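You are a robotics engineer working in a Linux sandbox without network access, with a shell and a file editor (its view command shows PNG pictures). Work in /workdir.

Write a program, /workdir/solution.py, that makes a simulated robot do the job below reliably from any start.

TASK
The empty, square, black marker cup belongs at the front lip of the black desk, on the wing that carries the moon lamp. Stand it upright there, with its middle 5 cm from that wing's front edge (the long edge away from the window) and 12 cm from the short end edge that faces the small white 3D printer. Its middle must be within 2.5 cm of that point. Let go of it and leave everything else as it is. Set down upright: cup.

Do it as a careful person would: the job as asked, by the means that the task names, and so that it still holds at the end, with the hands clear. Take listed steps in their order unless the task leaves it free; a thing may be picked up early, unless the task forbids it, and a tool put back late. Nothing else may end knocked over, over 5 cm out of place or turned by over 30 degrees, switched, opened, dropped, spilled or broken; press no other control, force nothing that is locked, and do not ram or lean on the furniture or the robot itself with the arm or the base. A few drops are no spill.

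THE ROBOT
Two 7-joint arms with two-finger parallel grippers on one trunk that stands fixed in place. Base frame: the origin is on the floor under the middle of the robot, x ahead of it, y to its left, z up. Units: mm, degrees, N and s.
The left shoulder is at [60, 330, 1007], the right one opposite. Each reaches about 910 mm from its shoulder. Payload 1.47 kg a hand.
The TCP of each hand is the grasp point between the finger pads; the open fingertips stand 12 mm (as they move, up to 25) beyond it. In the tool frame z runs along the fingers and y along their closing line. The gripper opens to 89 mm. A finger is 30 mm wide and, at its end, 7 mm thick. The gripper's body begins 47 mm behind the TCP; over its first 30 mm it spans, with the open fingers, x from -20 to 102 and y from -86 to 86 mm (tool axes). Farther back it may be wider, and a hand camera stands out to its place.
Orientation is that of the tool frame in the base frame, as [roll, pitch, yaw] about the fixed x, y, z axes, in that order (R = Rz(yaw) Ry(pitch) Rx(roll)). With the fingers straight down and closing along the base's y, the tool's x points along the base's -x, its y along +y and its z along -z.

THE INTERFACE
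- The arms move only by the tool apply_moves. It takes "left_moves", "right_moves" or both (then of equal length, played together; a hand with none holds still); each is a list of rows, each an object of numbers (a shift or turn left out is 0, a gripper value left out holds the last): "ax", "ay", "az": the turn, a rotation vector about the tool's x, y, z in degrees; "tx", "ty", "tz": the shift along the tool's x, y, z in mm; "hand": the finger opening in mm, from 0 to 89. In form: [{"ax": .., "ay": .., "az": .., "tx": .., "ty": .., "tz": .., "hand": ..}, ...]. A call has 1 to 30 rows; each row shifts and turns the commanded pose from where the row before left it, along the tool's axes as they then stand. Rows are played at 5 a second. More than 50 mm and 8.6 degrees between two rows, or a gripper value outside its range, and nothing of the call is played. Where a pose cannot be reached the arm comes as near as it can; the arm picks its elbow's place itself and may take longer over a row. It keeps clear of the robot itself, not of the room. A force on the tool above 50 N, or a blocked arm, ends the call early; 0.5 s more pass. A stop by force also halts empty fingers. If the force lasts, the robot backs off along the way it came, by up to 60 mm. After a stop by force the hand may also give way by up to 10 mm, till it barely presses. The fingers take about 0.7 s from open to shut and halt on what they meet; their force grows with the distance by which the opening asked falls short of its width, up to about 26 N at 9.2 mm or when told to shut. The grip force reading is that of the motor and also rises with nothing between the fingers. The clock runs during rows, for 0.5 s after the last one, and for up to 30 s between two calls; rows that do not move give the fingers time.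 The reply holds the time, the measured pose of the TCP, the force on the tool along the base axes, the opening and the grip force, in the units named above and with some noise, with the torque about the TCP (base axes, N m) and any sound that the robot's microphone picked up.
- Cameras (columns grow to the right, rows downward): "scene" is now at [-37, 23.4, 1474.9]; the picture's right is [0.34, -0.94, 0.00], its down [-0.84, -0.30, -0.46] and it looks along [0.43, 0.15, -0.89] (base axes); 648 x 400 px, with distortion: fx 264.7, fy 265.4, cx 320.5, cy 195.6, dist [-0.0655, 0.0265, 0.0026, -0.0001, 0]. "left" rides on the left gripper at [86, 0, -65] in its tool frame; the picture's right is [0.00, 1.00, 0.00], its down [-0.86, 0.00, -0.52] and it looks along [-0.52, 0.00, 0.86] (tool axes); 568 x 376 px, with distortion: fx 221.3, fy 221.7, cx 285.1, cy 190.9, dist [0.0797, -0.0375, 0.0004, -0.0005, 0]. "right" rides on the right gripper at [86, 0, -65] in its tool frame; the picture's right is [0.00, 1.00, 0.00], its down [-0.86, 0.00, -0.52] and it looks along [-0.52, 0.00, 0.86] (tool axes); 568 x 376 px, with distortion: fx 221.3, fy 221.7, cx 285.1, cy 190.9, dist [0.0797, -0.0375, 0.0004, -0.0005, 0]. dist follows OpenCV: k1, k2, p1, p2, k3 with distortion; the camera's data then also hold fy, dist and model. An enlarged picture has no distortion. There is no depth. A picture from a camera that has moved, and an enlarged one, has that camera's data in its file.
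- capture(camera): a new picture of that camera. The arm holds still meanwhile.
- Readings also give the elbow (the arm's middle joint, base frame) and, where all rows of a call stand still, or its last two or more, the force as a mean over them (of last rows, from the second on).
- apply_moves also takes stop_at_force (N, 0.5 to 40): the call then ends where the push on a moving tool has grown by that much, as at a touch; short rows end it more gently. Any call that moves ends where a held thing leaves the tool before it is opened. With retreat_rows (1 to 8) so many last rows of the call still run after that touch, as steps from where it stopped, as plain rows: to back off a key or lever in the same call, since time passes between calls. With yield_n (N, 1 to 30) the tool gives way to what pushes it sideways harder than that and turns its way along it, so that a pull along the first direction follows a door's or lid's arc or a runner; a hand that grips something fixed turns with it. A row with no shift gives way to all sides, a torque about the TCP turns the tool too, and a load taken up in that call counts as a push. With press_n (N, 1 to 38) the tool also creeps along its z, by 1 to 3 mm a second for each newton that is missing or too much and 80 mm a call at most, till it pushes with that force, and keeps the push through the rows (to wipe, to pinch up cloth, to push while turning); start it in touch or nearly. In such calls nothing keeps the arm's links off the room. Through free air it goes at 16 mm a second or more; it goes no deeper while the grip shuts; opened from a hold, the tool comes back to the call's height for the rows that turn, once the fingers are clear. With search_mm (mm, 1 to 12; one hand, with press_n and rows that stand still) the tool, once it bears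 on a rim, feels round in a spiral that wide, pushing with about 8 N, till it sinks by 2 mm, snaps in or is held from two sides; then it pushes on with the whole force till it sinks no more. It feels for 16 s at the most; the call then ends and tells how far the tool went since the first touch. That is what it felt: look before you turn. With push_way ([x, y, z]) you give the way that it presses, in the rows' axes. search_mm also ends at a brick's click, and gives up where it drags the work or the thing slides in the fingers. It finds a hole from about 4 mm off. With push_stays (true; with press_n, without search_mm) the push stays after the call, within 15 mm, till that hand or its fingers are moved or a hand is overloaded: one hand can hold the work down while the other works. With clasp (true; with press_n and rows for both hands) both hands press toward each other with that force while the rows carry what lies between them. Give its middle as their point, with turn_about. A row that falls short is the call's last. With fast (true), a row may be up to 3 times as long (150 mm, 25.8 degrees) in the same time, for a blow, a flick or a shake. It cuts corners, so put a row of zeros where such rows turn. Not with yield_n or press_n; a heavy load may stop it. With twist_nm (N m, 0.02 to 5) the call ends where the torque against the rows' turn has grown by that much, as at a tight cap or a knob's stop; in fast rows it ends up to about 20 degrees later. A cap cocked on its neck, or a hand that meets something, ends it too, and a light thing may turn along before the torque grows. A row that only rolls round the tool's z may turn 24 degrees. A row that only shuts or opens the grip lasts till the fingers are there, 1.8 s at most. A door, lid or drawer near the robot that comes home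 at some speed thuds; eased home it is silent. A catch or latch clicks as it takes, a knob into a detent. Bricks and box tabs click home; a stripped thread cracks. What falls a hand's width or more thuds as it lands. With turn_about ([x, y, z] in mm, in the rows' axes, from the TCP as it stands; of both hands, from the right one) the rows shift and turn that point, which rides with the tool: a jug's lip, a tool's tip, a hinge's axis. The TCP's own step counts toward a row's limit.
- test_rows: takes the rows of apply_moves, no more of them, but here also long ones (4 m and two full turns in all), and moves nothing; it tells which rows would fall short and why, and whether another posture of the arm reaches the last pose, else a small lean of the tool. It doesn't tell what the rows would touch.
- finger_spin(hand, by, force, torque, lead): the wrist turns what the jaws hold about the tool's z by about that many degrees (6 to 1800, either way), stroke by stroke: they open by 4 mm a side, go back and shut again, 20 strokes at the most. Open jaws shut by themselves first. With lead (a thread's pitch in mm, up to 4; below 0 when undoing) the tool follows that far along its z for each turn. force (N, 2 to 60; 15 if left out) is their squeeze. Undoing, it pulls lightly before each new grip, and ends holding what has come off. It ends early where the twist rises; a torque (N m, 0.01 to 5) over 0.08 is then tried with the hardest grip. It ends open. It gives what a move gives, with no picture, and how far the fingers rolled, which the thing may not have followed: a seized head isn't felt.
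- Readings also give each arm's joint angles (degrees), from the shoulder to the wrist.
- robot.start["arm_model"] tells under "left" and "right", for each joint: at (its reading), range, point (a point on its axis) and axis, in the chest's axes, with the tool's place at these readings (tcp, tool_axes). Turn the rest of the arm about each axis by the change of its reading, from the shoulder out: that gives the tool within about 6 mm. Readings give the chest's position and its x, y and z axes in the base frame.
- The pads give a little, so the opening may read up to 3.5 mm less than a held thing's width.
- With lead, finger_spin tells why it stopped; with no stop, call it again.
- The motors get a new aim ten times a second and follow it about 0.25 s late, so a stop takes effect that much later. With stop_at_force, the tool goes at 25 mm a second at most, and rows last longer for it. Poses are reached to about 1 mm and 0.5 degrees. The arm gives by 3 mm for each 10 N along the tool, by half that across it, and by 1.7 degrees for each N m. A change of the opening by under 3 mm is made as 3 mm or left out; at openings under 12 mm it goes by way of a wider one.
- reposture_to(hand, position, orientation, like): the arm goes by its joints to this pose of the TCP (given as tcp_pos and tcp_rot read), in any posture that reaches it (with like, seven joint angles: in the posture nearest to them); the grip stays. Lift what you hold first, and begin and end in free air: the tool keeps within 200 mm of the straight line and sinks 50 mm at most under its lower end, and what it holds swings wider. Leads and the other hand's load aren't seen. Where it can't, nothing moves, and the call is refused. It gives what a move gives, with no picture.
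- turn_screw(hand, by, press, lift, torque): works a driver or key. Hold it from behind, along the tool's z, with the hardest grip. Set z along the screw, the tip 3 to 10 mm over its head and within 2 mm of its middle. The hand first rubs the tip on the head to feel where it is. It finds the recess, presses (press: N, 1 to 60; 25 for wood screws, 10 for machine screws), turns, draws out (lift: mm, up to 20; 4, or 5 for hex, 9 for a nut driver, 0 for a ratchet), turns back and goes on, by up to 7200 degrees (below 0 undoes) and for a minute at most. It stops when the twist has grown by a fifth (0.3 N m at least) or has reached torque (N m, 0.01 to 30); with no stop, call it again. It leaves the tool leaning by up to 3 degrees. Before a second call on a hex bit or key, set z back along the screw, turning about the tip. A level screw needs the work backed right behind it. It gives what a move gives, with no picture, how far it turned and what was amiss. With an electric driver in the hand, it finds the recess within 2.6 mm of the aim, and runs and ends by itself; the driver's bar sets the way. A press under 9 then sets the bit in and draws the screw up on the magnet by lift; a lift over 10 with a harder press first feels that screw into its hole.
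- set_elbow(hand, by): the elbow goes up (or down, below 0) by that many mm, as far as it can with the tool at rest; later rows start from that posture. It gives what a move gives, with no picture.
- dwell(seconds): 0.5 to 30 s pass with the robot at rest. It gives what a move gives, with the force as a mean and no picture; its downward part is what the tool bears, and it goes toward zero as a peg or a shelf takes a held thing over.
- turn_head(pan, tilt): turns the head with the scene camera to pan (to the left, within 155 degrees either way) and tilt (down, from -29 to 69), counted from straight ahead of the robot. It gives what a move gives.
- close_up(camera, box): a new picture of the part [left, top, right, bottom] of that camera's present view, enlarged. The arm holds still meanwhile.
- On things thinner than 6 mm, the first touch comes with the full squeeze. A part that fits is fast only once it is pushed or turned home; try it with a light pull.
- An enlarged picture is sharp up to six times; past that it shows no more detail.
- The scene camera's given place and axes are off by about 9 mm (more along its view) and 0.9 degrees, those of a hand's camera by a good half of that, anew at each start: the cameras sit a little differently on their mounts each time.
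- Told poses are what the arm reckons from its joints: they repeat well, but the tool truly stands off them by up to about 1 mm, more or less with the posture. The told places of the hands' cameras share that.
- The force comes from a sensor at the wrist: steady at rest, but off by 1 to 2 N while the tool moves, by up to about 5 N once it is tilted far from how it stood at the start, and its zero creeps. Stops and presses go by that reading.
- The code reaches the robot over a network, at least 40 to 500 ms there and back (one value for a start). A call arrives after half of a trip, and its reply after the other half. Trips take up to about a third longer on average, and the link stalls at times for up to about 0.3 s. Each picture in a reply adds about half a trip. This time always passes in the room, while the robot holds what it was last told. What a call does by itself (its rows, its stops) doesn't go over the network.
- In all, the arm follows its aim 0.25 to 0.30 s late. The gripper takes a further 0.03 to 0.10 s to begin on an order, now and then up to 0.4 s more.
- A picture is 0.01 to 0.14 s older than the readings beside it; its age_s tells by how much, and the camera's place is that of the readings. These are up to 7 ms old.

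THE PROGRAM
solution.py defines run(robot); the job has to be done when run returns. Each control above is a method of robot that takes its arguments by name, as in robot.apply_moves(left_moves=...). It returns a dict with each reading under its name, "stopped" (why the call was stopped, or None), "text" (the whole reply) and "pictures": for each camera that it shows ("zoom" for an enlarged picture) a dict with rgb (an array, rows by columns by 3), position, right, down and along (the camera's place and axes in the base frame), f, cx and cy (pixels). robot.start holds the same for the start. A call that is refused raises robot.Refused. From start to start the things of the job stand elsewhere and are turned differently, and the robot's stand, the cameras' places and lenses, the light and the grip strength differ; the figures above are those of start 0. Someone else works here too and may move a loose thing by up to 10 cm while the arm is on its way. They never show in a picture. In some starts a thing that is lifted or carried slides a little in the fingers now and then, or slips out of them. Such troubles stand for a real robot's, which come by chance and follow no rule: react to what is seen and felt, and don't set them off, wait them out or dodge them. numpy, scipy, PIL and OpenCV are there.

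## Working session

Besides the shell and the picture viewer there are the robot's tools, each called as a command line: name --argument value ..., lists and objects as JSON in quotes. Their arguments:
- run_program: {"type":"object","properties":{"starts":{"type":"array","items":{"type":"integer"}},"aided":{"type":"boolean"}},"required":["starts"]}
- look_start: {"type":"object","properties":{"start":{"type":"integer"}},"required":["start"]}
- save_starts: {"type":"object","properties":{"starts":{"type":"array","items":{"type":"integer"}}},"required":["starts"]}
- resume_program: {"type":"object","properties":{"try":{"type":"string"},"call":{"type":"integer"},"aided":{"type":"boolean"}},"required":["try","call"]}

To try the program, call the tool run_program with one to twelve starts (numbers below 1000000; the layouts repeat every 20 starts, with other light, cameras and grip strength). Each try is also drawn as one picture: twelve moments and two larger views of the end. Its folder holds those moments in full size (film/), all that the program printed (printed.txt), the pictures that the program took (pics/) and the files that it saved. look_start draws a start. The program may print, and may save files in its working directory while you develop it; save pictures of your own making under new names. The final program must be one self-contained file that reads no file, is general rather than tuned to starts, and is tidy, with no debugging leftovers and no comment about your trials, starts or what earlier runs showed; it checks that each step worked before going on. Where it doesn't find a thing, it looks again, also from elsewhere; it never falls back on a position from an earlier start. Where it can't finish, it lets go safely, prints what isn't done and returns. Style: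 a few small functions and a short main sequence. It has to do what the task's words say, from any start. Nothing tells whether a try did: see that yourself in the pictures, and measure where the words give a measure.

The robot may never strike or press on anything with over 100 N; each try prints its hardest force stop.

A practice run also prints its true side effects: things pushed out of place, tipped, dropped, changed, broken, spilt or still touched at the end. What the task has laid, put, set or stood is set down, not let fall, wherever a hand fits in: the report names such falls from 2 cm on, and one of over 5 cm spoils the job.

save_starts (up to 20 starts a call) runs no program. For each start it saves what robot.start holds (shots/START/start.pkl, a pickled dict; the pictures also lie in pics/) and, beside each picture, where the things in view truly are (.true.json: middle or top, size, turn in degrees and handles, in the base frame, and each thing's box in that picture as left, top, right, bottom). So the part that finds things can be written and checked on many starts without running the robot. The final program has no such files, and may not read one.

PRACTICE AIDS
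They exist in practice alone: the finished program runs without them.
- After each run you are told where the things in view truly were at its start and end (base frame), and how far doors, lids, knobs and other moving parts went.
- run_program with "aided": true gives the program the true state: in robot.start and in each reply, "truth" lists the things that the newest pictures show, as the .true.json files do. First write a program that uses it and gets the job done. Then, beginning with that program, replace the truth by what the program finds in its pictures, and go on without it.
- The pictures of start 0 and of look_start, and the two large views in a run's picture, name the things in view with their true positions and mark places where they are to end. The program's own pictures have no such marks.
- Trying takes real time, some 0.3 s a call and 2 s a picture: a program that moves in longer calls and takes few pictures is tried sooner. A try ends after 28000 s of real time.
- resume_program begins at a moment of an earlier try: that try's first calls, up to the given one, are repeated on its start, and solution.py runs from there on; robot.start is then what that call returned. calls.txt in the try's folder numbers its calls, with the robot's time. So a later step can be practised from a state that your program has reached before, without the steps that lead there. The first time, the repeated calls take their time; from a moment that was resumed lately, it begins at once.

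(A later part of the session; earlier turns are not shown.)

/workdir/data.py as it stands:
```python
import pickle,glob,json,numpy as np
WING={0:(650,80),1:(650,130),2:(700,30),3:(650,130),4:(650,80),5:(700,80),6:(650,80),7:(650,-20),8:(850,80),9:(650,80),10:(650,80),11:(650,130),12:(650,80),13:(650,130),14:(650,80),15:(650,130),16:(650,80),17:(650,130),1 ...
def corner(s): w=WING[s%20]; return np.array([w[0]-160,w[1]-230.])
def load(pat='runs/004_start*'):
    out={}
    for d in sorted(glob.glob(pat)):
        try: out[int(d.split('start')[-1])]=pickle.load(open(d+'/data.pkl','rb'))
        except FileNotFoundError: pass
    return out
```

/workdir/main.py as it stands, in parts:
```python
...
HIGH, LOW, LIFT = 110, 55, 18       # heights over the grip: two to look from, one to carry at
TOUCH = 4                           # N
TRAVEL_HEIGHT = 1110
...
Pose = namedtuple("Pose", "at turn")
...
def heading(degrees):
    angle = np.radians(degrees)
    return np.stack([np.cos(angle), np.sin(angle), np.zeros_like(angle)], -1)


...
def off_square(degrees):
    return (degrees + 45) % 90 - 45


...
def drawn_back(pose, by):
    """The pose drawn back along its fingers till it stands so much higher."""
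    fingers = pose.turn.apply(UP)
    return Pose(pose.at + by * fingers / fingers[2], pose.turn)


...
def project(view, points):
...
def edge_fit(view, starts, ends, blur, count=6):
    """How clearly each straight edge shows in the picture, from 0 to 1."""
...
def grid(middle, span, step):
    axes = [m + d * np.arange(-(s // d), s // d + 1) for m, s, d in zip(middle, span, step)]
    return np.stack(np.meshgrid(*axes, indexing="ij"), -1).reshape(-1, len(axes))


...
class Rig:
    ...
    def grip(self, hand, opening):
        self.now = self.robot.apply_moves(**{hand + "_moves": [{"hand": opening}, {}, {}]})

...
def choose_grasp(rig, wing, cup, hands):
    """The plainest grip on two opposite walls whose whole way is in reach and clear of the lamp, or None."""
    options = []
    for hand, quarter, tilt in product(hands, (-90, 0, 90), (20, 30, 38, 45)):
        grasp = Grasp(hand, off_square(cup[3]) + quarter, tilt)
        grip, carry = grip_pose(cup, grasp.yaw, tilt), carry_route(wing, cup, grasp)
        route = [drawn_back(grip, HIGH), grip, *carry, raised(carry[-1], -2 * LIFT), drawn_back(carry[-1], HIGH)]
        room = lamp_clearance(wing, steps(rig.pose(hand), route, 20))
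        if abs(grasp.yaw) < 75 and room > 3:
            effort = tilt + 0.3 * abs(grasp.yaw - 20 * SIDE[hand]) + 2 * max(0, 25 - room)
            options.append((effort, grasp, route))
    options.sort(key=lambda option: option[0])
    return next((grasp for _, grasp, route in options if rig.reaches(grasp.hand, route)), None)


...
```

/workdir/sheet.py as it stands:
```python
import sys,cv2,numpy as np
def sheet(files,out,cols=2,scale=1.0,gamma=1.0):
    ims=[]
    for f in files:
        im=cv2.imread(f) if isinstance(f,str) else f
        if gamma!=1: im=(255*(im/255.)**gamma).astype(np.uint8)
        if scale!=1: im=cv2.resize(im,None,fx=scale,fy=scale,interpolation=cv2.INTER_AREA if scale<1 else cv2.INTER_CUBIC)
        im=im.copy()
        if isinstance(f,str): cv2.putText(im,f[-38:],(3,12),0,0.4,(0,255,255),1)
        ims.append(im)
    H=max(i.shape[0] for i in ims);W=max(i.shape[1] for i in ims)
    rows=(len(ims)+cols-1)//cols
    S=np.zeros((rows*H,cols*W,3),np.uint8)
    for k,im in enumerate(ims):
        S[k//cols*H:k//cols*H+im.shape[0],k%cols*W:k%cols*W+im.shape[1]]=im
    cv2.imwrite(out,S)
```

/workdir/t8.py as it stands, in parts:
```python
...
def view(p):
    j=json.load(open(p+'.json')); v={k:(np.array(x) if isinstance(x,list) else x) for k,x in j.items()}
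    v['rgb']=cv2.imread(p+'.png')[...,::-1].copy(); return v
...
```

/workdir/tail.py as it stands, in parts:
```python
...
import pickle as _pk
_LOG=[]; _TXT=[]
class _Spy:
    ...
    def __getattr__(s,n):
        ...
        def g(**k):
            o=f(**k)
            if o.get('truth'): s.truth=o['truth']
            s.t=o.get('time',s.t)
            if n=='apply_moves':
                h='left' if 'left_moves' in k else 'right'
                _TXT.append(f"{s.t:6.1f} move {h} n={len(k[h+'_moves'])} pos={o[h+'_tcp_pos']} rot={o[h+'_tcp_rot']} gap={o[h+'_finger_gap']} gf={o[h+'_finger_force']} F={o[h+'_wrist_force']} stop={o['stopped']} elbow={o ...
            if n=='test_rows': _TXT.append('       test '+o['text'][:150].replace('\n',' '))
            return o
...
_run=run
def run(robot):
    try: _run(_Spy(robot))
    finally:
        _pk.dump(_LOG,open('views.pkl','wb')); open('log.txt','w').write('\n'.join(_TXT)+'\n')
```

run_program --starts '[48,68,42,43,44,45,46,49]' --aided true

```text
start 48: the program ran to its end; ended at 214 s after 139 calls; force stops 0; side effects: none; picture: runs/006_start48/film.png
truly, at the start (base frame, mm): pen cup middle [803.0, 49.0, 802.0], turned 96.0 degrees; desk right wing top [850.0, 80.0, 750.0], turned 0.0 degrees
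truly, at the end (base frame, mm): pen cup middle [736.0, -33.0, 802.0], turned 90.0 degrees; desk right wing top [850.0, 80.0, 750.0], turned 0.0 degrees
truly, parts that move: moon lamp power button slides from 0 (shut) to 2 (open) mm: -0 at the start, -0 to -0 on the way, -0 at the end; small printer bed slides from -10 (shut) to 120 (open) mm: -0 at the start, -0 to -0 on the way, -0 at the end; small printer print head slides from -135 (shut) to 5 (open) mm: 0 at the start, 0 to 0 on the way, 0 at the end; small printer arm slides from -112 (shut) to 80 (open) mm: -0.3 at the start, -0.3 to -0.3 on the way, -0.3 at the end
Not done: the cup still stands 18 mm from its place.

start 68: the program ran to its end; ended at 182 s after 92 calls; force stops 0; side effects: none; picture: runs/006_start68/film.png
truly, at the start (base frame, mm): pen cup middle [803.0, 49.0, 802.0], turned 96.0 degrees; desk right wing top [850.0, 80.0, 750.0], turned 0.0 degrees
truly, at the end (base frame, mm): pen cup middle [803.0, 49.0, 802.0], turned 96.0 degrees
truly, parts that move: moon lamp power button slides from 0 (shut) to 2 (open) mm: -0 at the start, -0 to -0 on the way, -0 at the end
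Not done: the cup still stands 99 mm from its place.

start 42: the program ran to its end; ended at 45 s after 31 calls; force stops 0; side effects: none; picture: runs/006_start42/film.png
truly, at the start (base frame, mm): pen cup middle [655.0, -51.0, 802.0], turned -23.0 degrees; desk right wing top [700.0, 30.0, 750.0], turned 0.0 degrees; moon lamp power button middle [825.0, -112.0, 806.0], slid to -0.0 (shut 0.0, open 2.0); small printer print head middle [810.0, -455.0, 778.0], slid to 0.0 (shut -135.0, open 5.0); moon lamp middle [872.0, -85.0, 893.0], turned -60.0 degrees
truly, at the end (base frame, mm): pen cup middle [589.0, -77.0, 802.0], turned 0.0 degrees; desk right wing top [700.0, 30.0, 750.0], turned 0.0 degrees
truly, parts that move: moon lamp power button slides from 0 (shut) to 2 (open) mm: -0 at the start, -0 to -0 on the way, -0 at the end; small printer print head slides from -135 (shut) to 5 (open) mm: 0 at the start, 0 to 0 on the way, 0 at the end; small printer bed slides from -10 (shut) to 120 (open) mm: -0 at the start, -0 to -0 on the way, -0 at the end
Done: the cup stands upright, 2 mm from its place.

start 43: the program ran to its end; ended at 45 s after 31 calls; force stops 0; side effects: none; picture: runs/006_start43/film.png
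truly, at the start (base frame, mm): pen cup middle [536.0, 108.0, 802.0], turned -67.0 degrees; desk right wing top [650.0, 130.0, 750.0], turned 0.0 degrees; moon lamp power button middle [819.0, -12.0, 806.0], slid to -0.0 (shut 0.0, open 2.0); moon lamp middle [866.0, 15.0, 893.0], turned -60.0 degrees; mouse mat middle [682.0, 570.0, 751.0], turned -48.0 degrees
truly, at the end (base frame, mm): pen cup middle [540.0, 17.0, 802.0], turned -90.0 degrees; desk right wing top [650.0, 130.0, 750.0], turned 0.0 degrees
truly, parts that move: moon lamp power button slides from 0 (shut) to 2 (open) mm: -0 at the start, -0 to -0 on the way, -0 at the end; small printer bed slides from -10 (shut) to 120 (open) mm: -0 at the start, -0 to -0 on the way, -0 at the end; small printer print head slides from -135 (shut) to 5 (open) mm: 0 at the start, 0 to 0 on the way, 0 at the end
Done: the cup stands upright, 7 mm from its place.

start 44: the program ran to its end; ended at 47 s after 31 calls; force stops 0; side effects: none; picture: runs/006_start44/film.png
truly, at the start (base frame, mm): pen cup middle [639.0, 0.0, 802.0], turned 7.0 degrees; desk right wing top [650.0, 80.0, 750.0], turned 0.0 degrees; small printer print head middle [760.0, -405.0, 778.0], slid to 0.0 (shut -135.0, open 5.0); small printer arm middle [781.0, -410.0, 777.0], slid to -0.3 (shut -112.0, open 80.0); moon lamp power button middle [799.0, -62.0, 806.0], slid to -0.0 (shut 0.0, open 2.0); moon lamp middle [846.0, -35.0, 893.0], turned -60.0 degrees; round sign middle [700.0, -335.0, 626.0], turned -90.0 degrees
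truly, at the end (base frame, mm): pen cup middle [546.0, -32.0, 802.0], turned 0.0 degrees; desk right wing top [650.0, 80.0, 750.0], turned 0.0 degrees
truly, parts that move: small printer print head slides from -135 (shut) to 5 (open) mm: 0 at the start, 0 to 0 on the way, 0 at the end; small printer arm slides from -112 (shut) to 80 (open) mm: -0.3 at the start, -0.3 to -0.3 on the way, -0.3 at the end; moon lamp power button slides from 0 (shut) to 2 (open) mm: -0 at the start, -0 to -0 on the way, -0 at the end; small printer bed slides from -10 (shut) to 120 (open) mm: -0 at the start, -0 to -0 on the way, -0 at the end
Done: the cup stands upright, 4 mm from its place.

start 45: the program ran to its end; ended at 46 s after 31 calls; force stops 0; side effects: none; picture: runs/006_start45/film.png
truly, at the start (base frame, mm): pen cup middle [634.0, 76.0, 802.0], turned 89.0 degrees; desk right wing top [700.0, 80.0, 750.0], turned 0.0 degrees; moon lamp middle [850.0, -35.0, 893.0], turned -60.0 degrees; moon lamp power button middle [803.0, -62.0, 806.0], slid to -0.0 (shut 0.0, open 2.0)
truly, at the end (base frame, mm): pen cup middle [592.0, -27.0, 802.0], turned 90.0 degrees; desk right wing top [700.0, 80.0, 750.0], turned 0.0 degrees
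truly, parts that move: moon lamp power button slides from 0 (shut) to 2 (open) mm: -0 at the start, -0 to -0 on the way, -0 at the end; small printer bed slides from -10 (shut) to 120 (open) mm: -0 at the start, -0 to -0 on the way, -0 at the end; small printer print head slides from -135 (shut) to 5 (open) mm: 0 at the start, 0 to 0 on the way, 0 at the end
Done: the cup stands upright, 3 mm from its place.

start 46: the program ran to its end; ended at 89 s after 54 calls; force stops 0; side effects: none; picture: runs/006_start46/film.png
truly, at the start (base frame, mm): pen cup middle [582.0, 89.0, 802.0], turned 87.0 degrees; mouse mat middle [682.0, 520.0, 751.0], turned -48.0 degrees; moon lamp middle [807.0, -35.0, 893.0], turned -60.0 degrees; moon lamp power button middle [760.0, -62.0, 806.0], slid to -0.0 (shut 0.0, open 2.0)
truly, at the end (base frame, mm): pen cup middle [541.0, -32.0, 802.0], turned 90.0 degrees; desk right wing top [650.0, 80.0, 750.0], turned 0.0 degrees; moon lamp middle [807.0, -35.0, 893.0], turned -60.0 degrees
truly, parts that move: moon lamp power button slides from 0 (shut) to 2 (open) mm: -0 at the start, -0 to -0 on the way, -0 at the end; small printer bed slides from -10 (shut) to 120 (open) mm: -0 at the start, -0 to -0 on the way, -0 at the end; small printer print head slides from -135 (shut) to 5 (open) mm: 0 at the start, 0 to 0 on the way, 0 at the end
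Done: the cup stands upright, 2 mm from its place.

start 49: the program ran to its end; ended at 55 s after 39 calls; force stops 0; side effects: none; picture: runs/006_start49/film.png
truly, at the start (base frame, mm): pen cup middle [525.0, 94.0, 802.0], turned 98.0 degrees; desk right wing top [650.0, 80.0, 750.0], turned 0.0 degrees; moon lamp power button middle [770.0, -62.0, 806.0], slid to -0.0 (shut 0.0, open 2.0); moon lamp middle [817.0, -35.0, 893.0], turned -60.0 degrees; mouse mat middle [682.0, 520.0, 751.0], turned -48.0 degrees; wooden block middle [902.0, 105.0, 792.0], turned 0.0 degrees; coaster middle [885.0, 360.0, 754.0], turned 0.0 degrees; small printer print head middle [760.0, -405.0, 778.0], slid to 0.0 (shut -135.0, open 5.0); computer mouse middle [720.0, 560.0, 771.0], turned -40.0 degrees; small printer arm middle [781.0, -410.0, 777.0], slid to -0.3 (shut -112.0, open 80.0); upright monitor power button middle [970.0, 308.0, 809.0], slid to -0.0 (shut 0.0, open 2.0); round sign middle [700.0, -335.0, 626.0], turned -90.0 degrees; small printer bed middle [704.0, -335.0, 619.0], slid to -0.0 (shut -10.0, open 120.0)
truly, at the end (base frame, mm): pen cup middle [547.0, -28.0, 802.0], turned 91.0 degrees; desk right wing top [650.0, 80.0, 750.0], turned 0.0 degrees; moon lamp middle [817.0, -35.0, 893.0], turned -60.0 degrees
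truly, parts that move: moon lamp power button slides from 0 (shut) to 2 (open) mm: -0 at the start, -0 to -0 on the way, -0 at the end; small printer print head slides from -135 (shut) to 5 (open) mm: 0 at the start, 0 to 0 on the way, 0 at the end; small printer arm slides from -112 (shut) to 80 (open) mm: -0.3 at the start, -0.3 to -0.3 on the way, -0.3 at the end; upright monitor power button slides from 0 (shut) to 2 (open) mm: -0 at the start, -0 to -0 on the way, -0 at the end; small printer bed slides from -10 (shut) to 120 (open) mm: -0 at the start, -0 to -0 on the way, -0 at the end
Done: the cup stands upright, 2 mm from its place.
```

```bash
cd /workdir && grep -v "mount\|fit score" runs/006_start48/log.txt | sed 's/ elbow=.*//' | cut -c1-170 | grep -v "move right" | head -75
```

```text
   1.6 move left n=5 pos=[420.9, 192.1, 1109.5] rot=[-179.9, 0.2, 179.9] gap=88.8 gf=0.1 F=[0.0, -0.1, 0.2] stop=None
   3.9 move left n=3 pos=[450.4, 169.2, 1110.2] rot=[179.8, 15.9, 179.9] gap=88.8 gf=0.2 F=[-0.1, -0.1, 0.1] stop=None
       fit front_score [0, 1] [ 698.  -150.     1.5] 0.59
       fit corner_score [0, 1] [ 6.859e+02 -1.519e+02  1.000e-01] 0.46
       fit globe_score [0, 1] [1019.5  -40.6] 0.42
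       fit cup_score [0, 1] [813.4  48.1 739.4   6. ] 0.65
       cup [799.7  46.6 750.    6. ] truth [([803.0, 49.0, 802.0], 96.0, 0)]
  11.8 move left n=5 pos=[370.8, 319.6, 1109.4] rot=[-179.9, 10.0, -180.0] gap=88.8 gf=0.0 F=[-0.2, 0.2, 0.3] stop=None
       test every row is in reach
       grasp Grasp(hand='left', yaw=np.float64(6.0167287559375), tilt=20)
  17.8 move left n=15 pos=[753.8, 42.2, 943.7] rot=[-179.8, 20.1, -173.8] gap=88.8 gf=0.0 F=[-0.1, 0.0, 0.1] stop=None
       fit cup_score [2] [806.9  49.3 745.7   6.8] 0.67
       cup [803.4  48.8 750.    6.8] truth [([803.0, 49.0, 802.0], 96.0, 0)]
  21.4 move left n=2 pos=[777.8, 46.8, 884.2] rot=[179.8, 20.0, -173.4] gap=88.8 gf=0.0 F=[-0.3, 0.5, -0.2] stop=None
       fit cup_score [3] [811.8  51.6 743.1   4.1] 0.40
       cup None truth [([735.0, 43.0, 802.0], 96.0, 0)]
  25.3 move left n=6 pos=[737.5, 41.6, 994.0] rot=[179.8, 20.0, -173.5] gap=88.8 gf=0.2 F=[-0.4, 0.1, 0.0] stop=None
  28.0 move left n=10 pos=[449.2, 169.0, 1109.9] rot=[-179.7, 16.2, -179.6] gap=88.8 gf=0.1 F=[0.0, -0.4, 0.3] stop=None
       fit front_score [4, 5] [ 698.  -150.     1.5] 0.57
       fit corner_score [4, 5] [ 6.866e+02 -1.529e+02  3.000e-01] 0.43
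       fit globe_score [4, 5] [1018.8  -40.9] 0.42
       fit cup_score [4, 5] [738.   40.7 743.4   4.8] 0.68
       cup [730.7  39.8 750.    4.8] truth [([735.0, 43.0, 802.0], 96.0, 0)]
  35.9 move left n=5 pos=[370.2, 320.2, 1109.9] rot=[179.9, 9.9, 179.9] gap=88.8 gf=0.0 F=[-0.1, -0.1, -0.2] stop=None
       test every row is in reach
       grasp Grasp(hand='left', yaw=np.float64(4.799999999999997), tilt=20)
  41.8 move left n=14 pos=[685.7, 36.9, 941.9] rot=[179.9, 19.9, -175.0] gap=88.8 gf=0.0 F=[-0.3, 0.2, -0.5] stop=None
       fit cup_score [6] [736.2  43.1 746.1   5.9] 0.63
       cup [733.1  42.7 750.    5.9] truth [([735.0, 43.0, 802.0], 96.0, 0)]
  45.3 move left n=2 pos=[707.3, 40.3, 886.1] rot=[179.7, 20.2, -174.3] gap=88.8 gf=0.0 F=[-0.4, 0.0, 0.0] stop=None
       fit cup_score [7] [737.2  42.9 746.7   5.8] 0.72
       cup [733.8  42.5 750.    5.8] truth [([735.0, 43.0, 802.0], 96.0, 0)]
  50.5 move left n=6 pos=[728.7, 41.6, 831.2] rot=[-179.8, 20.3, -174.1] gap=88.8 gf=0.0 F=[-0.4, -0.1, 0.2] stop=None
  51.9 move left n=3 pos=[728.6, 41.7, 831.2] rot=[-179.8, 20.1, -174.1] gap=75.2 gf=28.2 F=[-0.3, -0.5, -0.1] stop=None
  53.0 move left n=2 pos=[727.6, 42.3, 848.6] rot=[-179.8, 20.0, -174.1] gap=75.2 gf=27.9 F=[-0.4, -0.2, -1.5] stop=None
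  53.8 move left n=1 pos=[728.3, 41.3, 849.4] rot=[-179.8, 20.0, -174.1] gap=75.2 gf=27.9 F=[-0.4, -0.3, -1.8] stop=None
  55.8 move left n=7 pos=[729.3, -32.0, 848.1] rot=[179.7, 20.0, 179.9] gap=75.2 gf=27.5 F=[-0.5, 0.3, -1.6] stop=None
  57.8 move left n=10 pos=[729.6, -32.6, 831.5] rot=[179.8, 20.1, -180.0] gap=75.2 gf=28.2 F=[0.0, -0.2, -0.7] stop=stopped in row 7 (left hand): the force on the tool ch
  59.2 move left n=3 pos=[729.6, -32.6, 831.5] rot=[179.7, 20.1, -180.0] gap=88.8 gf=0.0 F=[-0.3, -0.2, 0.2] stop=None
  61.0 move left n=6 pos=[689.5, -33.1, 940.4] rot=[179.7, 20.1, -180.0] gap=88.8 gf=0.1 F=[-0.3, 0.1, 0.3] stop=None
  63.9 move left n=11 pos=[450.2, 169.9, 1111.7] rot=[179.9, 16.1, 179.9] gap=88.8 gf=0.0 F=[-0.2, 0.2, 0.7] stop=None
       fit front_score [8, 9] [ 698.  -150.     1.5] 0.57
       fit corner_score [8, 9] [ 7.001e+02 -1.528e+02 -2.000e-01] 0.41
       fit globe_score [8, 9] [1019.9  -40.1] 0.42
       fit cup_score [8, 9] [ 7.390e+02 -3.560e+01  7.437e+02 -3.000e-01] 0.71
       cup [ 7.32e+02 -3.51e+01  7.50e+02 -3.00e-01] truth [([735.0, -32.0, 802.0], 90.0, 0)]
  72.7 move left n=5 pos=[369.3, 320.4, 1109.1] rot=[-179.5, 10.1, 180.0] gap=88.8 gf=0.2 F=[-0.5, -0.2, 0.2] stop=None
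       test every row is in reach
       grasp Grasp(hand='right', yaw=np.float64(-0.3248813749999968), tilt=20)
       fit cup_score [10] [ 7.365e+02 -3.310e+01  7.472e+02 -5.000e-01] 0.66
       cup [ 7.339e+02 -3.320e+01  7.500e+02 -5.000e-01] truth [([735.0, -32.0, 802.0], 90.0, 0)]
       fit cup_score [11] [ 7.370e+02 -3.230e+01  7.482e+02  5.000e-01] 0.70
       cup [ 7.348e+02 -3.230e+01  7.500e+02  5.000e-01] truth [([735.0, -32.0, 802.0], 90.0, 0)]
  99.9 move left n=5 pos=[449.6, 170.2, 1109.9] rot=[179.9, 15.9, -179.9] gap=88.8 gf=0.1 F=[-0.7, 0.0, 0.3] stop=None
       fit front_score [12, 13] [ 698.  -150.     1.5] 0.56
       fit corner_score [12, 13] [ 6.831e+02 -1.532e+02 -4.000e-01] 0.42
       fit globe_score [12, 13] [1018.3  -41.6] 0.41
       fit cup_score [12, 13] [754.5 -36.8 743.8  -1.8] 0.72
       cup [747.4 -36.2 750.   -1.8] truth [([751.0, -33.0, 802.0], 89.0, 0)]
 110.5 move left n=5 pos=[371.4, 318.8, 1109.4] rot=[179.9, 10.0, 179.9] gap=88.8 gf=0.1 F=[-0.6, -0.1, 0.5] stop=None
       test every row is in reach
       grasp Grasp(hand='right', yaw=np.float64(-1.786351125000003), tilt=20)
       fit cup_score [14] [ 7.524e+02 -3.380e+01  7.471e+02 -6.000e-01] 0.65
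       cup [ 7.497e+02 -3.380e+01  7.500e+02 -6.000e-01] truth [([751.0, -33.0, 802.0], 89.0, 0)]
       fit cup_score [15] [754.5 -33.8 747.3  -0.9] 0.71
       cup [751.3 -33.8 750.   -0.9] truth [([751.0, -33.0, 802.0], 89.0, 0)]
 136.2 move left n=5 pos=[449.5, 171.4, 1110.1] rot=[179.8, 16.1, -179.9] gap=88.8 gf=0.1 F=[-0.5, -0.6, 0.4] stop=None
       fit front_score [16, 17] [ 698.  -150.     1.5] 0.57
       fit corner_score [16, 17] [ 6.996e+02 -1.542e+02 -1.000e-01] 0.41
       fit globe_score [16, 17] [1019.5  -40.4] 0.42
       fit cup_score [16, 17] [ 7.366e+02 -3.650e+01  7.443e+02 -4.000e-01] 0.70
       cup [ 7.303e+02 -3.590e+01  7.500e+02 -4.000e-01] truth [([734.0, -33.0, 802.0], 90.0, 0)]
 146.7 move left n=5 pos=[370.5, 318.1, 1109.2] rot=[-179.8, 10.0, 179.7] gap=88.8 gf=0.1 F=[-0.9, -0.4, 0.6] stop=None
       test every row is in reach
       grasp Grasp(hand='right', yaw=np.float64(-0.4184007993750001), tilt=20)
```

```bash
cd /workdir && cat runs/006_start68/log.txt | sed 's/ elbow=.*//' | cut -c1-150 | grep -v "move right" | head -42
```

```text
   2.0 move left n=6 pos=[492.9, 205.1, 1099.7] rot=[-180.0, 0.1, -180.0] gap=88.8 gf=0.2 F=[0.1, 0.1, -0.3] stop=None
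   5.1 move left n=3 pos=[450.7, 170.2, 1110.0] rot=[-179.9, 16.1, -179.8] gap=88.8 gf=0.1 F=[0.4, 0.4, -0.5] stop=None
       fit score [] [ 3.6 -0.8  1.5] 0.71
       fit score [] [14.3 10.7  0.7] 0.45
       fit front_score [0, 1] [ 692. -150.    0.] 0.58
       fit corner_score [0, 1] [ 6.882e+02 -1.477e+02  1.000e-01] 0.56
       fit globe_score [0, 1] [1020.4  -29. ] 0.47
       fit cup_score [0, 1] [785.1  52.7 754.1   4.7] 0.61
       cup [790.5  53.3 750.    4.7] truth [([803.0, 49.0, 802.0], 96.0, 0)]
  15.1 move left n=5 pos=[370.0, 319.5, 1110.0] rot=[179.8, 10.4, -180.0] gap=88.8 gf=0.2 F=[0.0, -0.1, 0.6] stop=None
       test every row is in reach
       grasp Grasp(hand='left', yaw=np.float64(4.690168299375003), tilt=20)
  22.3 move left n=15 pos=[744.5, 49.1, 943.1] rot=[-179.9, 19.9, -175.3] gap=88.8 gf=0.0 F=[0.2, -0.1, 0.8] stop=None
       fit score [] [ 3.7 -0.8  1.5] 0.71
       fit cup_score [2] [808.8  49.1 744.9   6.6] 0.68
       cup [803.7  48.8 750.    6.6] truth [([803.0, 49.0, 802.0], 96.0, 0)]
  26.9 move left n=2 pos=[761.2, 47.9, 912.0] rot=[179.8, 20.1, -174.6] gap=88.8 gf=0.1 F=[0.1, 0.1, 0.7] stop=None
  29.0 move left n=6 pos=[720.9, 43.8, 1022.3] rot=[179.8, 20.2, -174.5] gap=88.8 gf=0.1 F=[0.0, -0.1, 0.0] stop=None
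  32.0 move left n=9 pos=[450.3, 170.3, 1109.4] rot=[-179.9, 16.1, -179.8] gap=88.8 gf=0.1 F=[0.3, 0.1, 0.0] stop=None
       fit score [] [ 3.6 -0.9  1.5] 0.72
       fit score [] [ 9.3 11.6  1.1] 0.42
       fit front_score [3, 4] [ 692. -150.    0.] 0.60
       fit corner_score [3, 4] [ 6.914e+02 -1.476e+02  1.000e-01] 0.56
       fit globe_score [3, 4] [1024.4  -27.6] 0.46
       fit cup_score [3, 4] [786.7  52.9 755.    5.6] 0.62
       cup [793.2  53.6 750.    5.6] truth [([803.0, 49.0, 802.0], 96.0, 0)]
  43.5 move left n=5 pos=[369.6, 320.6, 1110.0] rot=[-180.0, 10.0, 179.9] gap=88.8 gf=0.0 F=[-0.3, 0.0, -0.4] stop=None
       test every row is in reach
       grasp Grasp(hand='left', yaw=np.float64(5.592178231250003), tilt=20)
  50.8 move left n=15 pos=[747.4, 47.9, 941.6] rot=[-180.0, 19.7, -174.5] gap=88.8 gf=0.0 F=[-0.1, -0.4, 0.3] stop=None
       fit score [] [ 3.7 -0.9  1.5] 0.72
       fit cup_score [5] [808.1  49.2 745.3   6.9] 0.69
       cup [803.5  48.9 750.    6.9] truth [([803.0, 49.0, 802.0], 96.0, 0)]
  55.2 move left n=2 pos=[760.5, 48.6, 917.6] rot=[-180.0, 20.0, -173.8] gap=88.8 gf=0.1 F=[0.0, -0.3, 0.1] stop=None
  57.5 move left n=6 pos=[720.3, 44.8, 1027.6] rot=[-180.0, 20.1, -173.8] gap=88.8 gf=0.2 F=[0.3, 0.2, 0.2] stop=None
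  60.5 move left n=9 pos=[450.5, 170.4, 1109.7] rot=[-179.6, 16.0, -180.0] gap=88.8 gf=0.1 F=[-0.4, -0.2, 0.3] stop=None
       fit score [] [ 3.7 -1.   1.3] 0.73
       fit score [] [ 9.1 11.5  1.4] 0.44
       fit front_score [6, 7] [ 692. -150.    0.] 0.59
       fit corner_score [6, 7] [ 6.905e+02 -1.470e+02 -1.000e-01] 0.54
       fit globe_score [6, 7] [1024.2  -28. ] 0.46
       fit cup_score [6, 7] [787.1  53.  754.9   5.1] 0.62
```

```bash
cd /workdir && cat > dev.py <<'E'
import pickle,glob,numpy as np,cv2,importlib
from scipy.spatial.transform import Rotation
import main as S
from data import corner
from sheet import sheet
np.set_printoptions(suppress=True,precision=1,linewidth=160)
def views(d):
    out=pickle.load(open(d+'/views.pkl','rb'))
    for v in out: v['tool']=S.Pose(v['tool'][0],Rotation.from_quat(v['tool'][1]))
    return out
def bgr(v,g=0.7): return (255*(v['rgb'][...,::-1]/255.)**g).astype(np.uint8).copy()
def line(im,v,a,b,c=(0,255,0),k=1):
    p=S.project(v,np.linspace(np.array(a,float),np.array(b,float),20))
    cv2.polylines(im,[np.round((p*k+(k-1)/2)*16).astype(np.int32)],False,c,1,cv2.LINE_AA,4)
def tcup(v):
    for t in v['truth'] or []:
        if t['name']=='pen cup': return np.array([*t['centre'][:2],750,S.off_square(t['yaw'])])
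E
python3 - <<'E'
from dev import *
a=views('runs/006_start68'); b=views('runs/006_start48')
sheet([bgr(a[0]),bgr(a[1]),bgr(b[8]),bgr(b[9])],'pics/t.png',2,1.2)
E
```

```text
(no output)
```

View /workdir/pics/t.png

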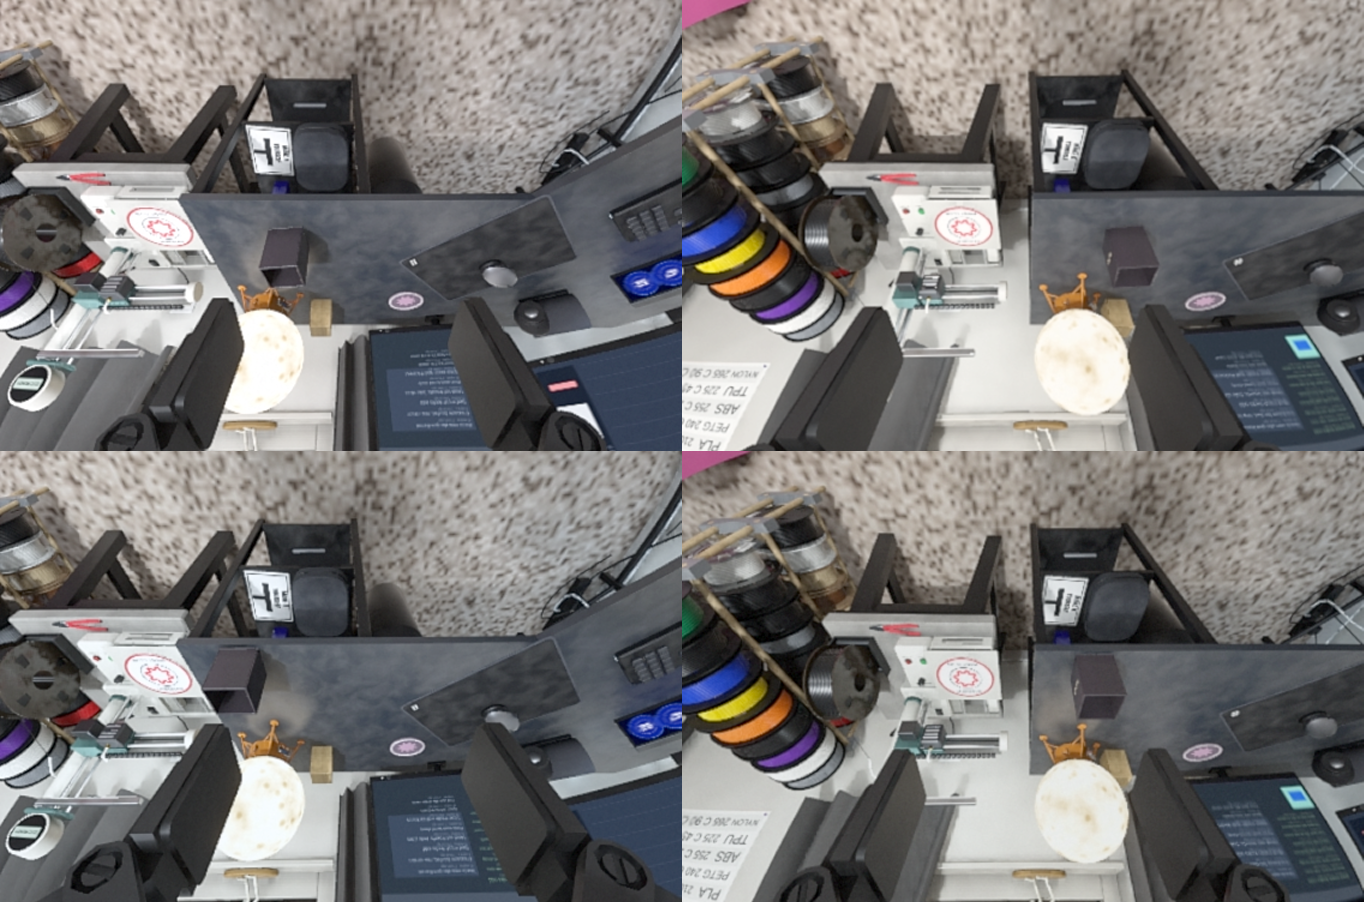

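```bash
cd /workdir && cat >> dev.py <<'E'
def fingers(im,v,c=(0,255,0),k=1):
    f=S.FINGER_OUTLINE+[0,v['gap']/2,0]
    for g in (f,f*[1,-1,1]):
        P=v['tool'].at+v['tool'].turn.apply(g)
        for p,q in zip(P,P[1:]): line(im,v,p,q,c,k)
def box(im,v,cup,c=(0,255,255),k=1):
    F=S.heading(cup[3]+90*np.arange(4)); C=cup[:3]+(F+np.roll(F,1,0))*37.5; R=C+[0,0,105]
    for i in range(4):
        line(im,v,C[i],C[i-1],c,k); line(im,v,R[i],R[i-1],c,k); line(im,v,C[i],R[i],c,k)
def big(v,k=2,g=0.7): return cv2.resize(bgr(v,g),None,fx=k,fy=k,interpolation=cv2.INTER_CUBIC)
E
python3 - <<'E'
from dev import *
a=views('runs/006_start68')
v=a[4]; print(v['hand'],v['tool'].turn.inv().apply(v['told']-v['tool'].at),v['tool'].turn.inv().apply(v['position']-v['told']))
im=big(v); fingers(im,v,k=2); fingers(im,dict(v,position=v['told']),(0,0,255),2)
box(im,v,np.array([803,49,750,6.]),k=2)
c=np.append(corner(68),750); line(im,v,c,c+[0,600,0],k=2); line(im,v,c,c+[400,0,0],k=2)
cv2.imwrite('pics/t.png',im)
E
```

```text
right [ 86.8  -0.9 -64.9] [ 9.3 11.6  1.1]
```

View /workdir/pics/t.png

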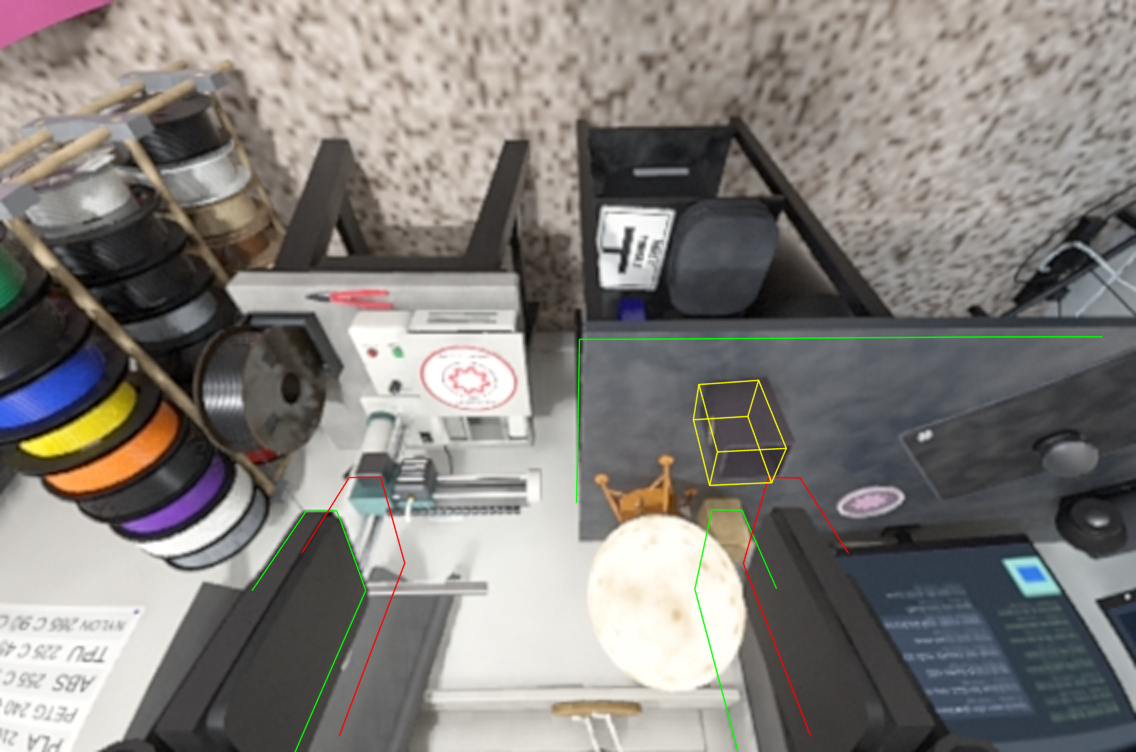

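```bash
cd /workdir && python3 - <<'E'
from dev import *
a=views('runs/006_start68')
vs=[dict(v,position=v['told']) for v in a if v['hand']=='right']
print(len(vs),[v['gap'] for v in vs],vs[0]['f'],vs[0]['cx'],vs[0]['cy'],vs[0]['dist'])
def score(view, errors, blur):
    finger = S.FINGER_OUTLINE + [0, view["gap"] / 2, 0]
    both = np.array([finger, finger * [1, -1, 1]]) - errors[:, None, None]
    both = view["tool"].at + both @ view["tool"].turn.as_matrix().T
    return S.edge_fit(view, both[:, :, :-1], both[:, :, 1:], blur)
G=S.grid((0,0,0),(24,16,30),(1.5,1.5,1.5))
for blur in (2.5,1.5):
    e=np.concatenate([score(vs[1],g,blur) for g in np.array_split(G,8)])
    for name,s in (('mean',e.mean((1,2))),('prod',np.sqrt(e.mean(2).prod(1)))):
        o=np.argsort(-s)[:3]; print(blur,name,[(G[i].tolist(),round(float(s[i]),2),np.round(e[i].mean(1),2).tolist()) for i in o])
E
```

```text
7 [88.8, 88.8, 88.8, 88.8, 88.8, 88.8, 88.8] 221.3 285.1 190.9 [ 0.1 -0.   0.  -0.   0. ]
2.5 mean [([9.0, 12.0, 0.0], 0.58, [0.4300000071525574, 0.7300000190734863]), ([10.5, 12.0, -1.5], 0.58, [0.4399999976158142, 0.7200000286102295]), ([6.0, 9.0, 3.0], 0.58, [0.38999998569488525, 0.7699999809265137])]
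2.5 prod [([10.5, 12.0, -1.5], 0.56, [0.4399999976158142, 0.7200000286102295]), ([9.0, 12.0, 0.0], 0.56, [0.4300000071525574, 0.7300000190734863]), ([9.0, 12.0, -1.5], 0.56, [0.4699999988079071, 0.6600000262260437])]
1.5 mean [([4.5, 7.5, 4.5], 0.56, [0.3799999952316284, 0.7300000190734863]), ([-1.5, 4.5, 10.5], 0.53, [0.44999998807907104, 0.6100000143051147]), ([6.0, 9.0, 3.0], 0.52, [0.3100000023841858, 0.7300000190734863])]
1.5 prod [([-1.5, 4.5, 10.5], 0.53, [0.44999998807907104, 0.6100000143051147]), ([4.5, 7.5, 4.5], 0.53, [0.3799999952316284, 0.7300000190734863]), ([-1.5, 4.5, 3.0], 0.51, [0.46000000834465027, 0.5600000023841858])]
```

```bash
cd /workdir && python3 - <<'E'
s=open('main.py').read()
s=s.replace('''        route = [drawn_back(grip, HIGH), grip, *carry,''','''        beyond = Pose(grip.at + SPARE_REACH * heading(grasp.yaw), grip.turn)
        route = [drawn_back(grip, HIGH), grip, *carry,''')
s=s.replace('options.append((effort, grasp, route))','options.append((effort, grasp, [*route, grip, beyond]))')
s=s.replace('''TOUCH = 4 ''','''SPARE_REACH = 25
TOUCH = 4 ''')
open('main.py','w').write(s)
t=open('tail.py').read()
t=t.replace("            if n=='test_rows'","            if n=='apply_moves' and (o['stopped'] or 'short' in o['text'] or 'reach' in o['text']): _TXT.append('       TEXT '+o['text'][:330].replace('\\n',' | '))\n            if n=='test_rows'")
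t=t.replace("_LOG=[]; _TXT=[]","_LOG=[]; _TXT=[]; np.set_printoptions(suppress=True)")
t=t.replace("    try: _run(_Spy(robot))","    _pk.dump(dict(robot.start),open('start.pkl','wb'))\n    try: _run(_Spy(robot))")
open('tail.py','w').write(t)
E
cat main.py tail.py > solution.py && python3 -c "import solution"; grep -h "stop=[^N]" runs/006*/log.txt | sed 's/.*stop=//; s/ elbow=[^]]*]//' | sort | uniq -c | sort -rn | head; grep -v "fit \|move right" runs/006_start46/log.txt | sed 's/ elbow=.*//; s/rot=[^]]*]//' | cut -c1-150 | sed -n 5,24p
```

```text
      5 stopped in row 7 (right hand): the force on the tool changed by as much as was asked; the commanded pose now lies on the row's line, as far along as the tool got 
      2 stopped in row 7 (left hand): the force on the tool changed by as much as was asked; the commanded pose now lies on the row's line, as far along as the tool got 
      2 stopped in row 2 (left hand): the force on the tool changed by as much as was asked; the commanded pose now lies on the row's line, as far along as the tool got 
      1 stopped in row 8 (right hand): the force on the tool changed by as much as was asked; the commanded pose now lies on the row's line, as far along as the tool got 
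      1 stopped in row 8 (left hand): the force on the tool changed by as much as was asked; the commanded pose now lies on the row's line, as far along as the tool got 
      1 stopped in row 2 (right hand): the force on the tool changed by as much as was asked; the commanded pose now lies on the row's line, as far along as the tool got 
       test every row is in reach
       grasp Grasp(hand='right', yaw=np.float64(-2.7250042687499985), tilt=20)
       cup [582.6  87.7 750.   -2.8] truth [([582.0, 89.0, 802.0], 87.0, 0)]
       cup [583.2  88.2 750.   -3. ] truth [([582.0, 89.0, 802.0], 87.0, 0)]
  43.8 move left n=5 pos=[450.5, 169.6, 1109.8]  gap=88.8 gf=0.0 F=[0.7, 0.9, -0.3] stop=None
       cup [ 5.384e+02 -1.970e+01  7.500e+02  5.000e-01] truth [([539.0, -19.0, 802.0], 90.0, 0)]
  54.0 move left n=5 pos=[369.9, 320.6, 1110.2]  gap=88.8 gf=0.1 F=[0.0, 0.7, 0.2] stop=None
       test every row is in reach
       grasp Grasp(hand='left', yaw=np.float64(0.5360542687500001), tilt=20)
  59.5 move left n=12 pos=[494.6, -19.8, 942.0]  gap=88.8 gf=0.1 F=[0.7, 0.7, -0.2] stop=None
       cup [538.2 -18.6 750.   -1. ] truth [([539.0, -19.0, 802.0], 90.0, 0)]
  63.3 move left n=2 pos=[512.8, -18.0, 886.5]  gap=88.8 gf=0.1 F=[0.4, 0.7, -0.3] stop=None
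       cup [ 5.385e+02 -1.880e+01  7.500e+02 -3.000e-01] truth [([539.0, -19.0, 802.0], 90.0, 0)]
  69.2 move left n=6 pos=[532.3, -18.8, 830.6]  gap=88.8 gf=0.1 F=[0.4, 0.7, -0.3] stop=None
  71.0 move left n=3 pos=[532.2, -18.9, 830.9]  gap=74.8 gf=27.7 F=[0.6, 0.5, -0.5] stop=None
  72.2 move left n=2 pos=[532.6, -19.1, 849.1]  gap=74.8 gf=27.7 F=[0.4, 0.8, -2.6] stop=None
  73.3 move left n=1 pos=[531.7, -18.9, 849.0]  gap=74.8 gf=28.1 F=[0.3, 0.7, -2.5] stop=None
  74.5 move left n=2 pos=[533.6, -33.5, 848.9]  gap=74.8 gf=28.8 F=[0.5, 0.8, -2.6] stop=None
  76.8 move left n=10 pos=[533.9, -33.0, 831.3]  gap=74.8 gf=27.6 F=[0.5, 0.7, -2.0] stop=stopped in row 8 (left hand): the force on the tool changed 
  78.4 move left n=3 pos=[534.0, -33.0, 831.2]  gap=88.8 gf=0.0 F=[0.5, 0.8, -0.6] stop=None
```

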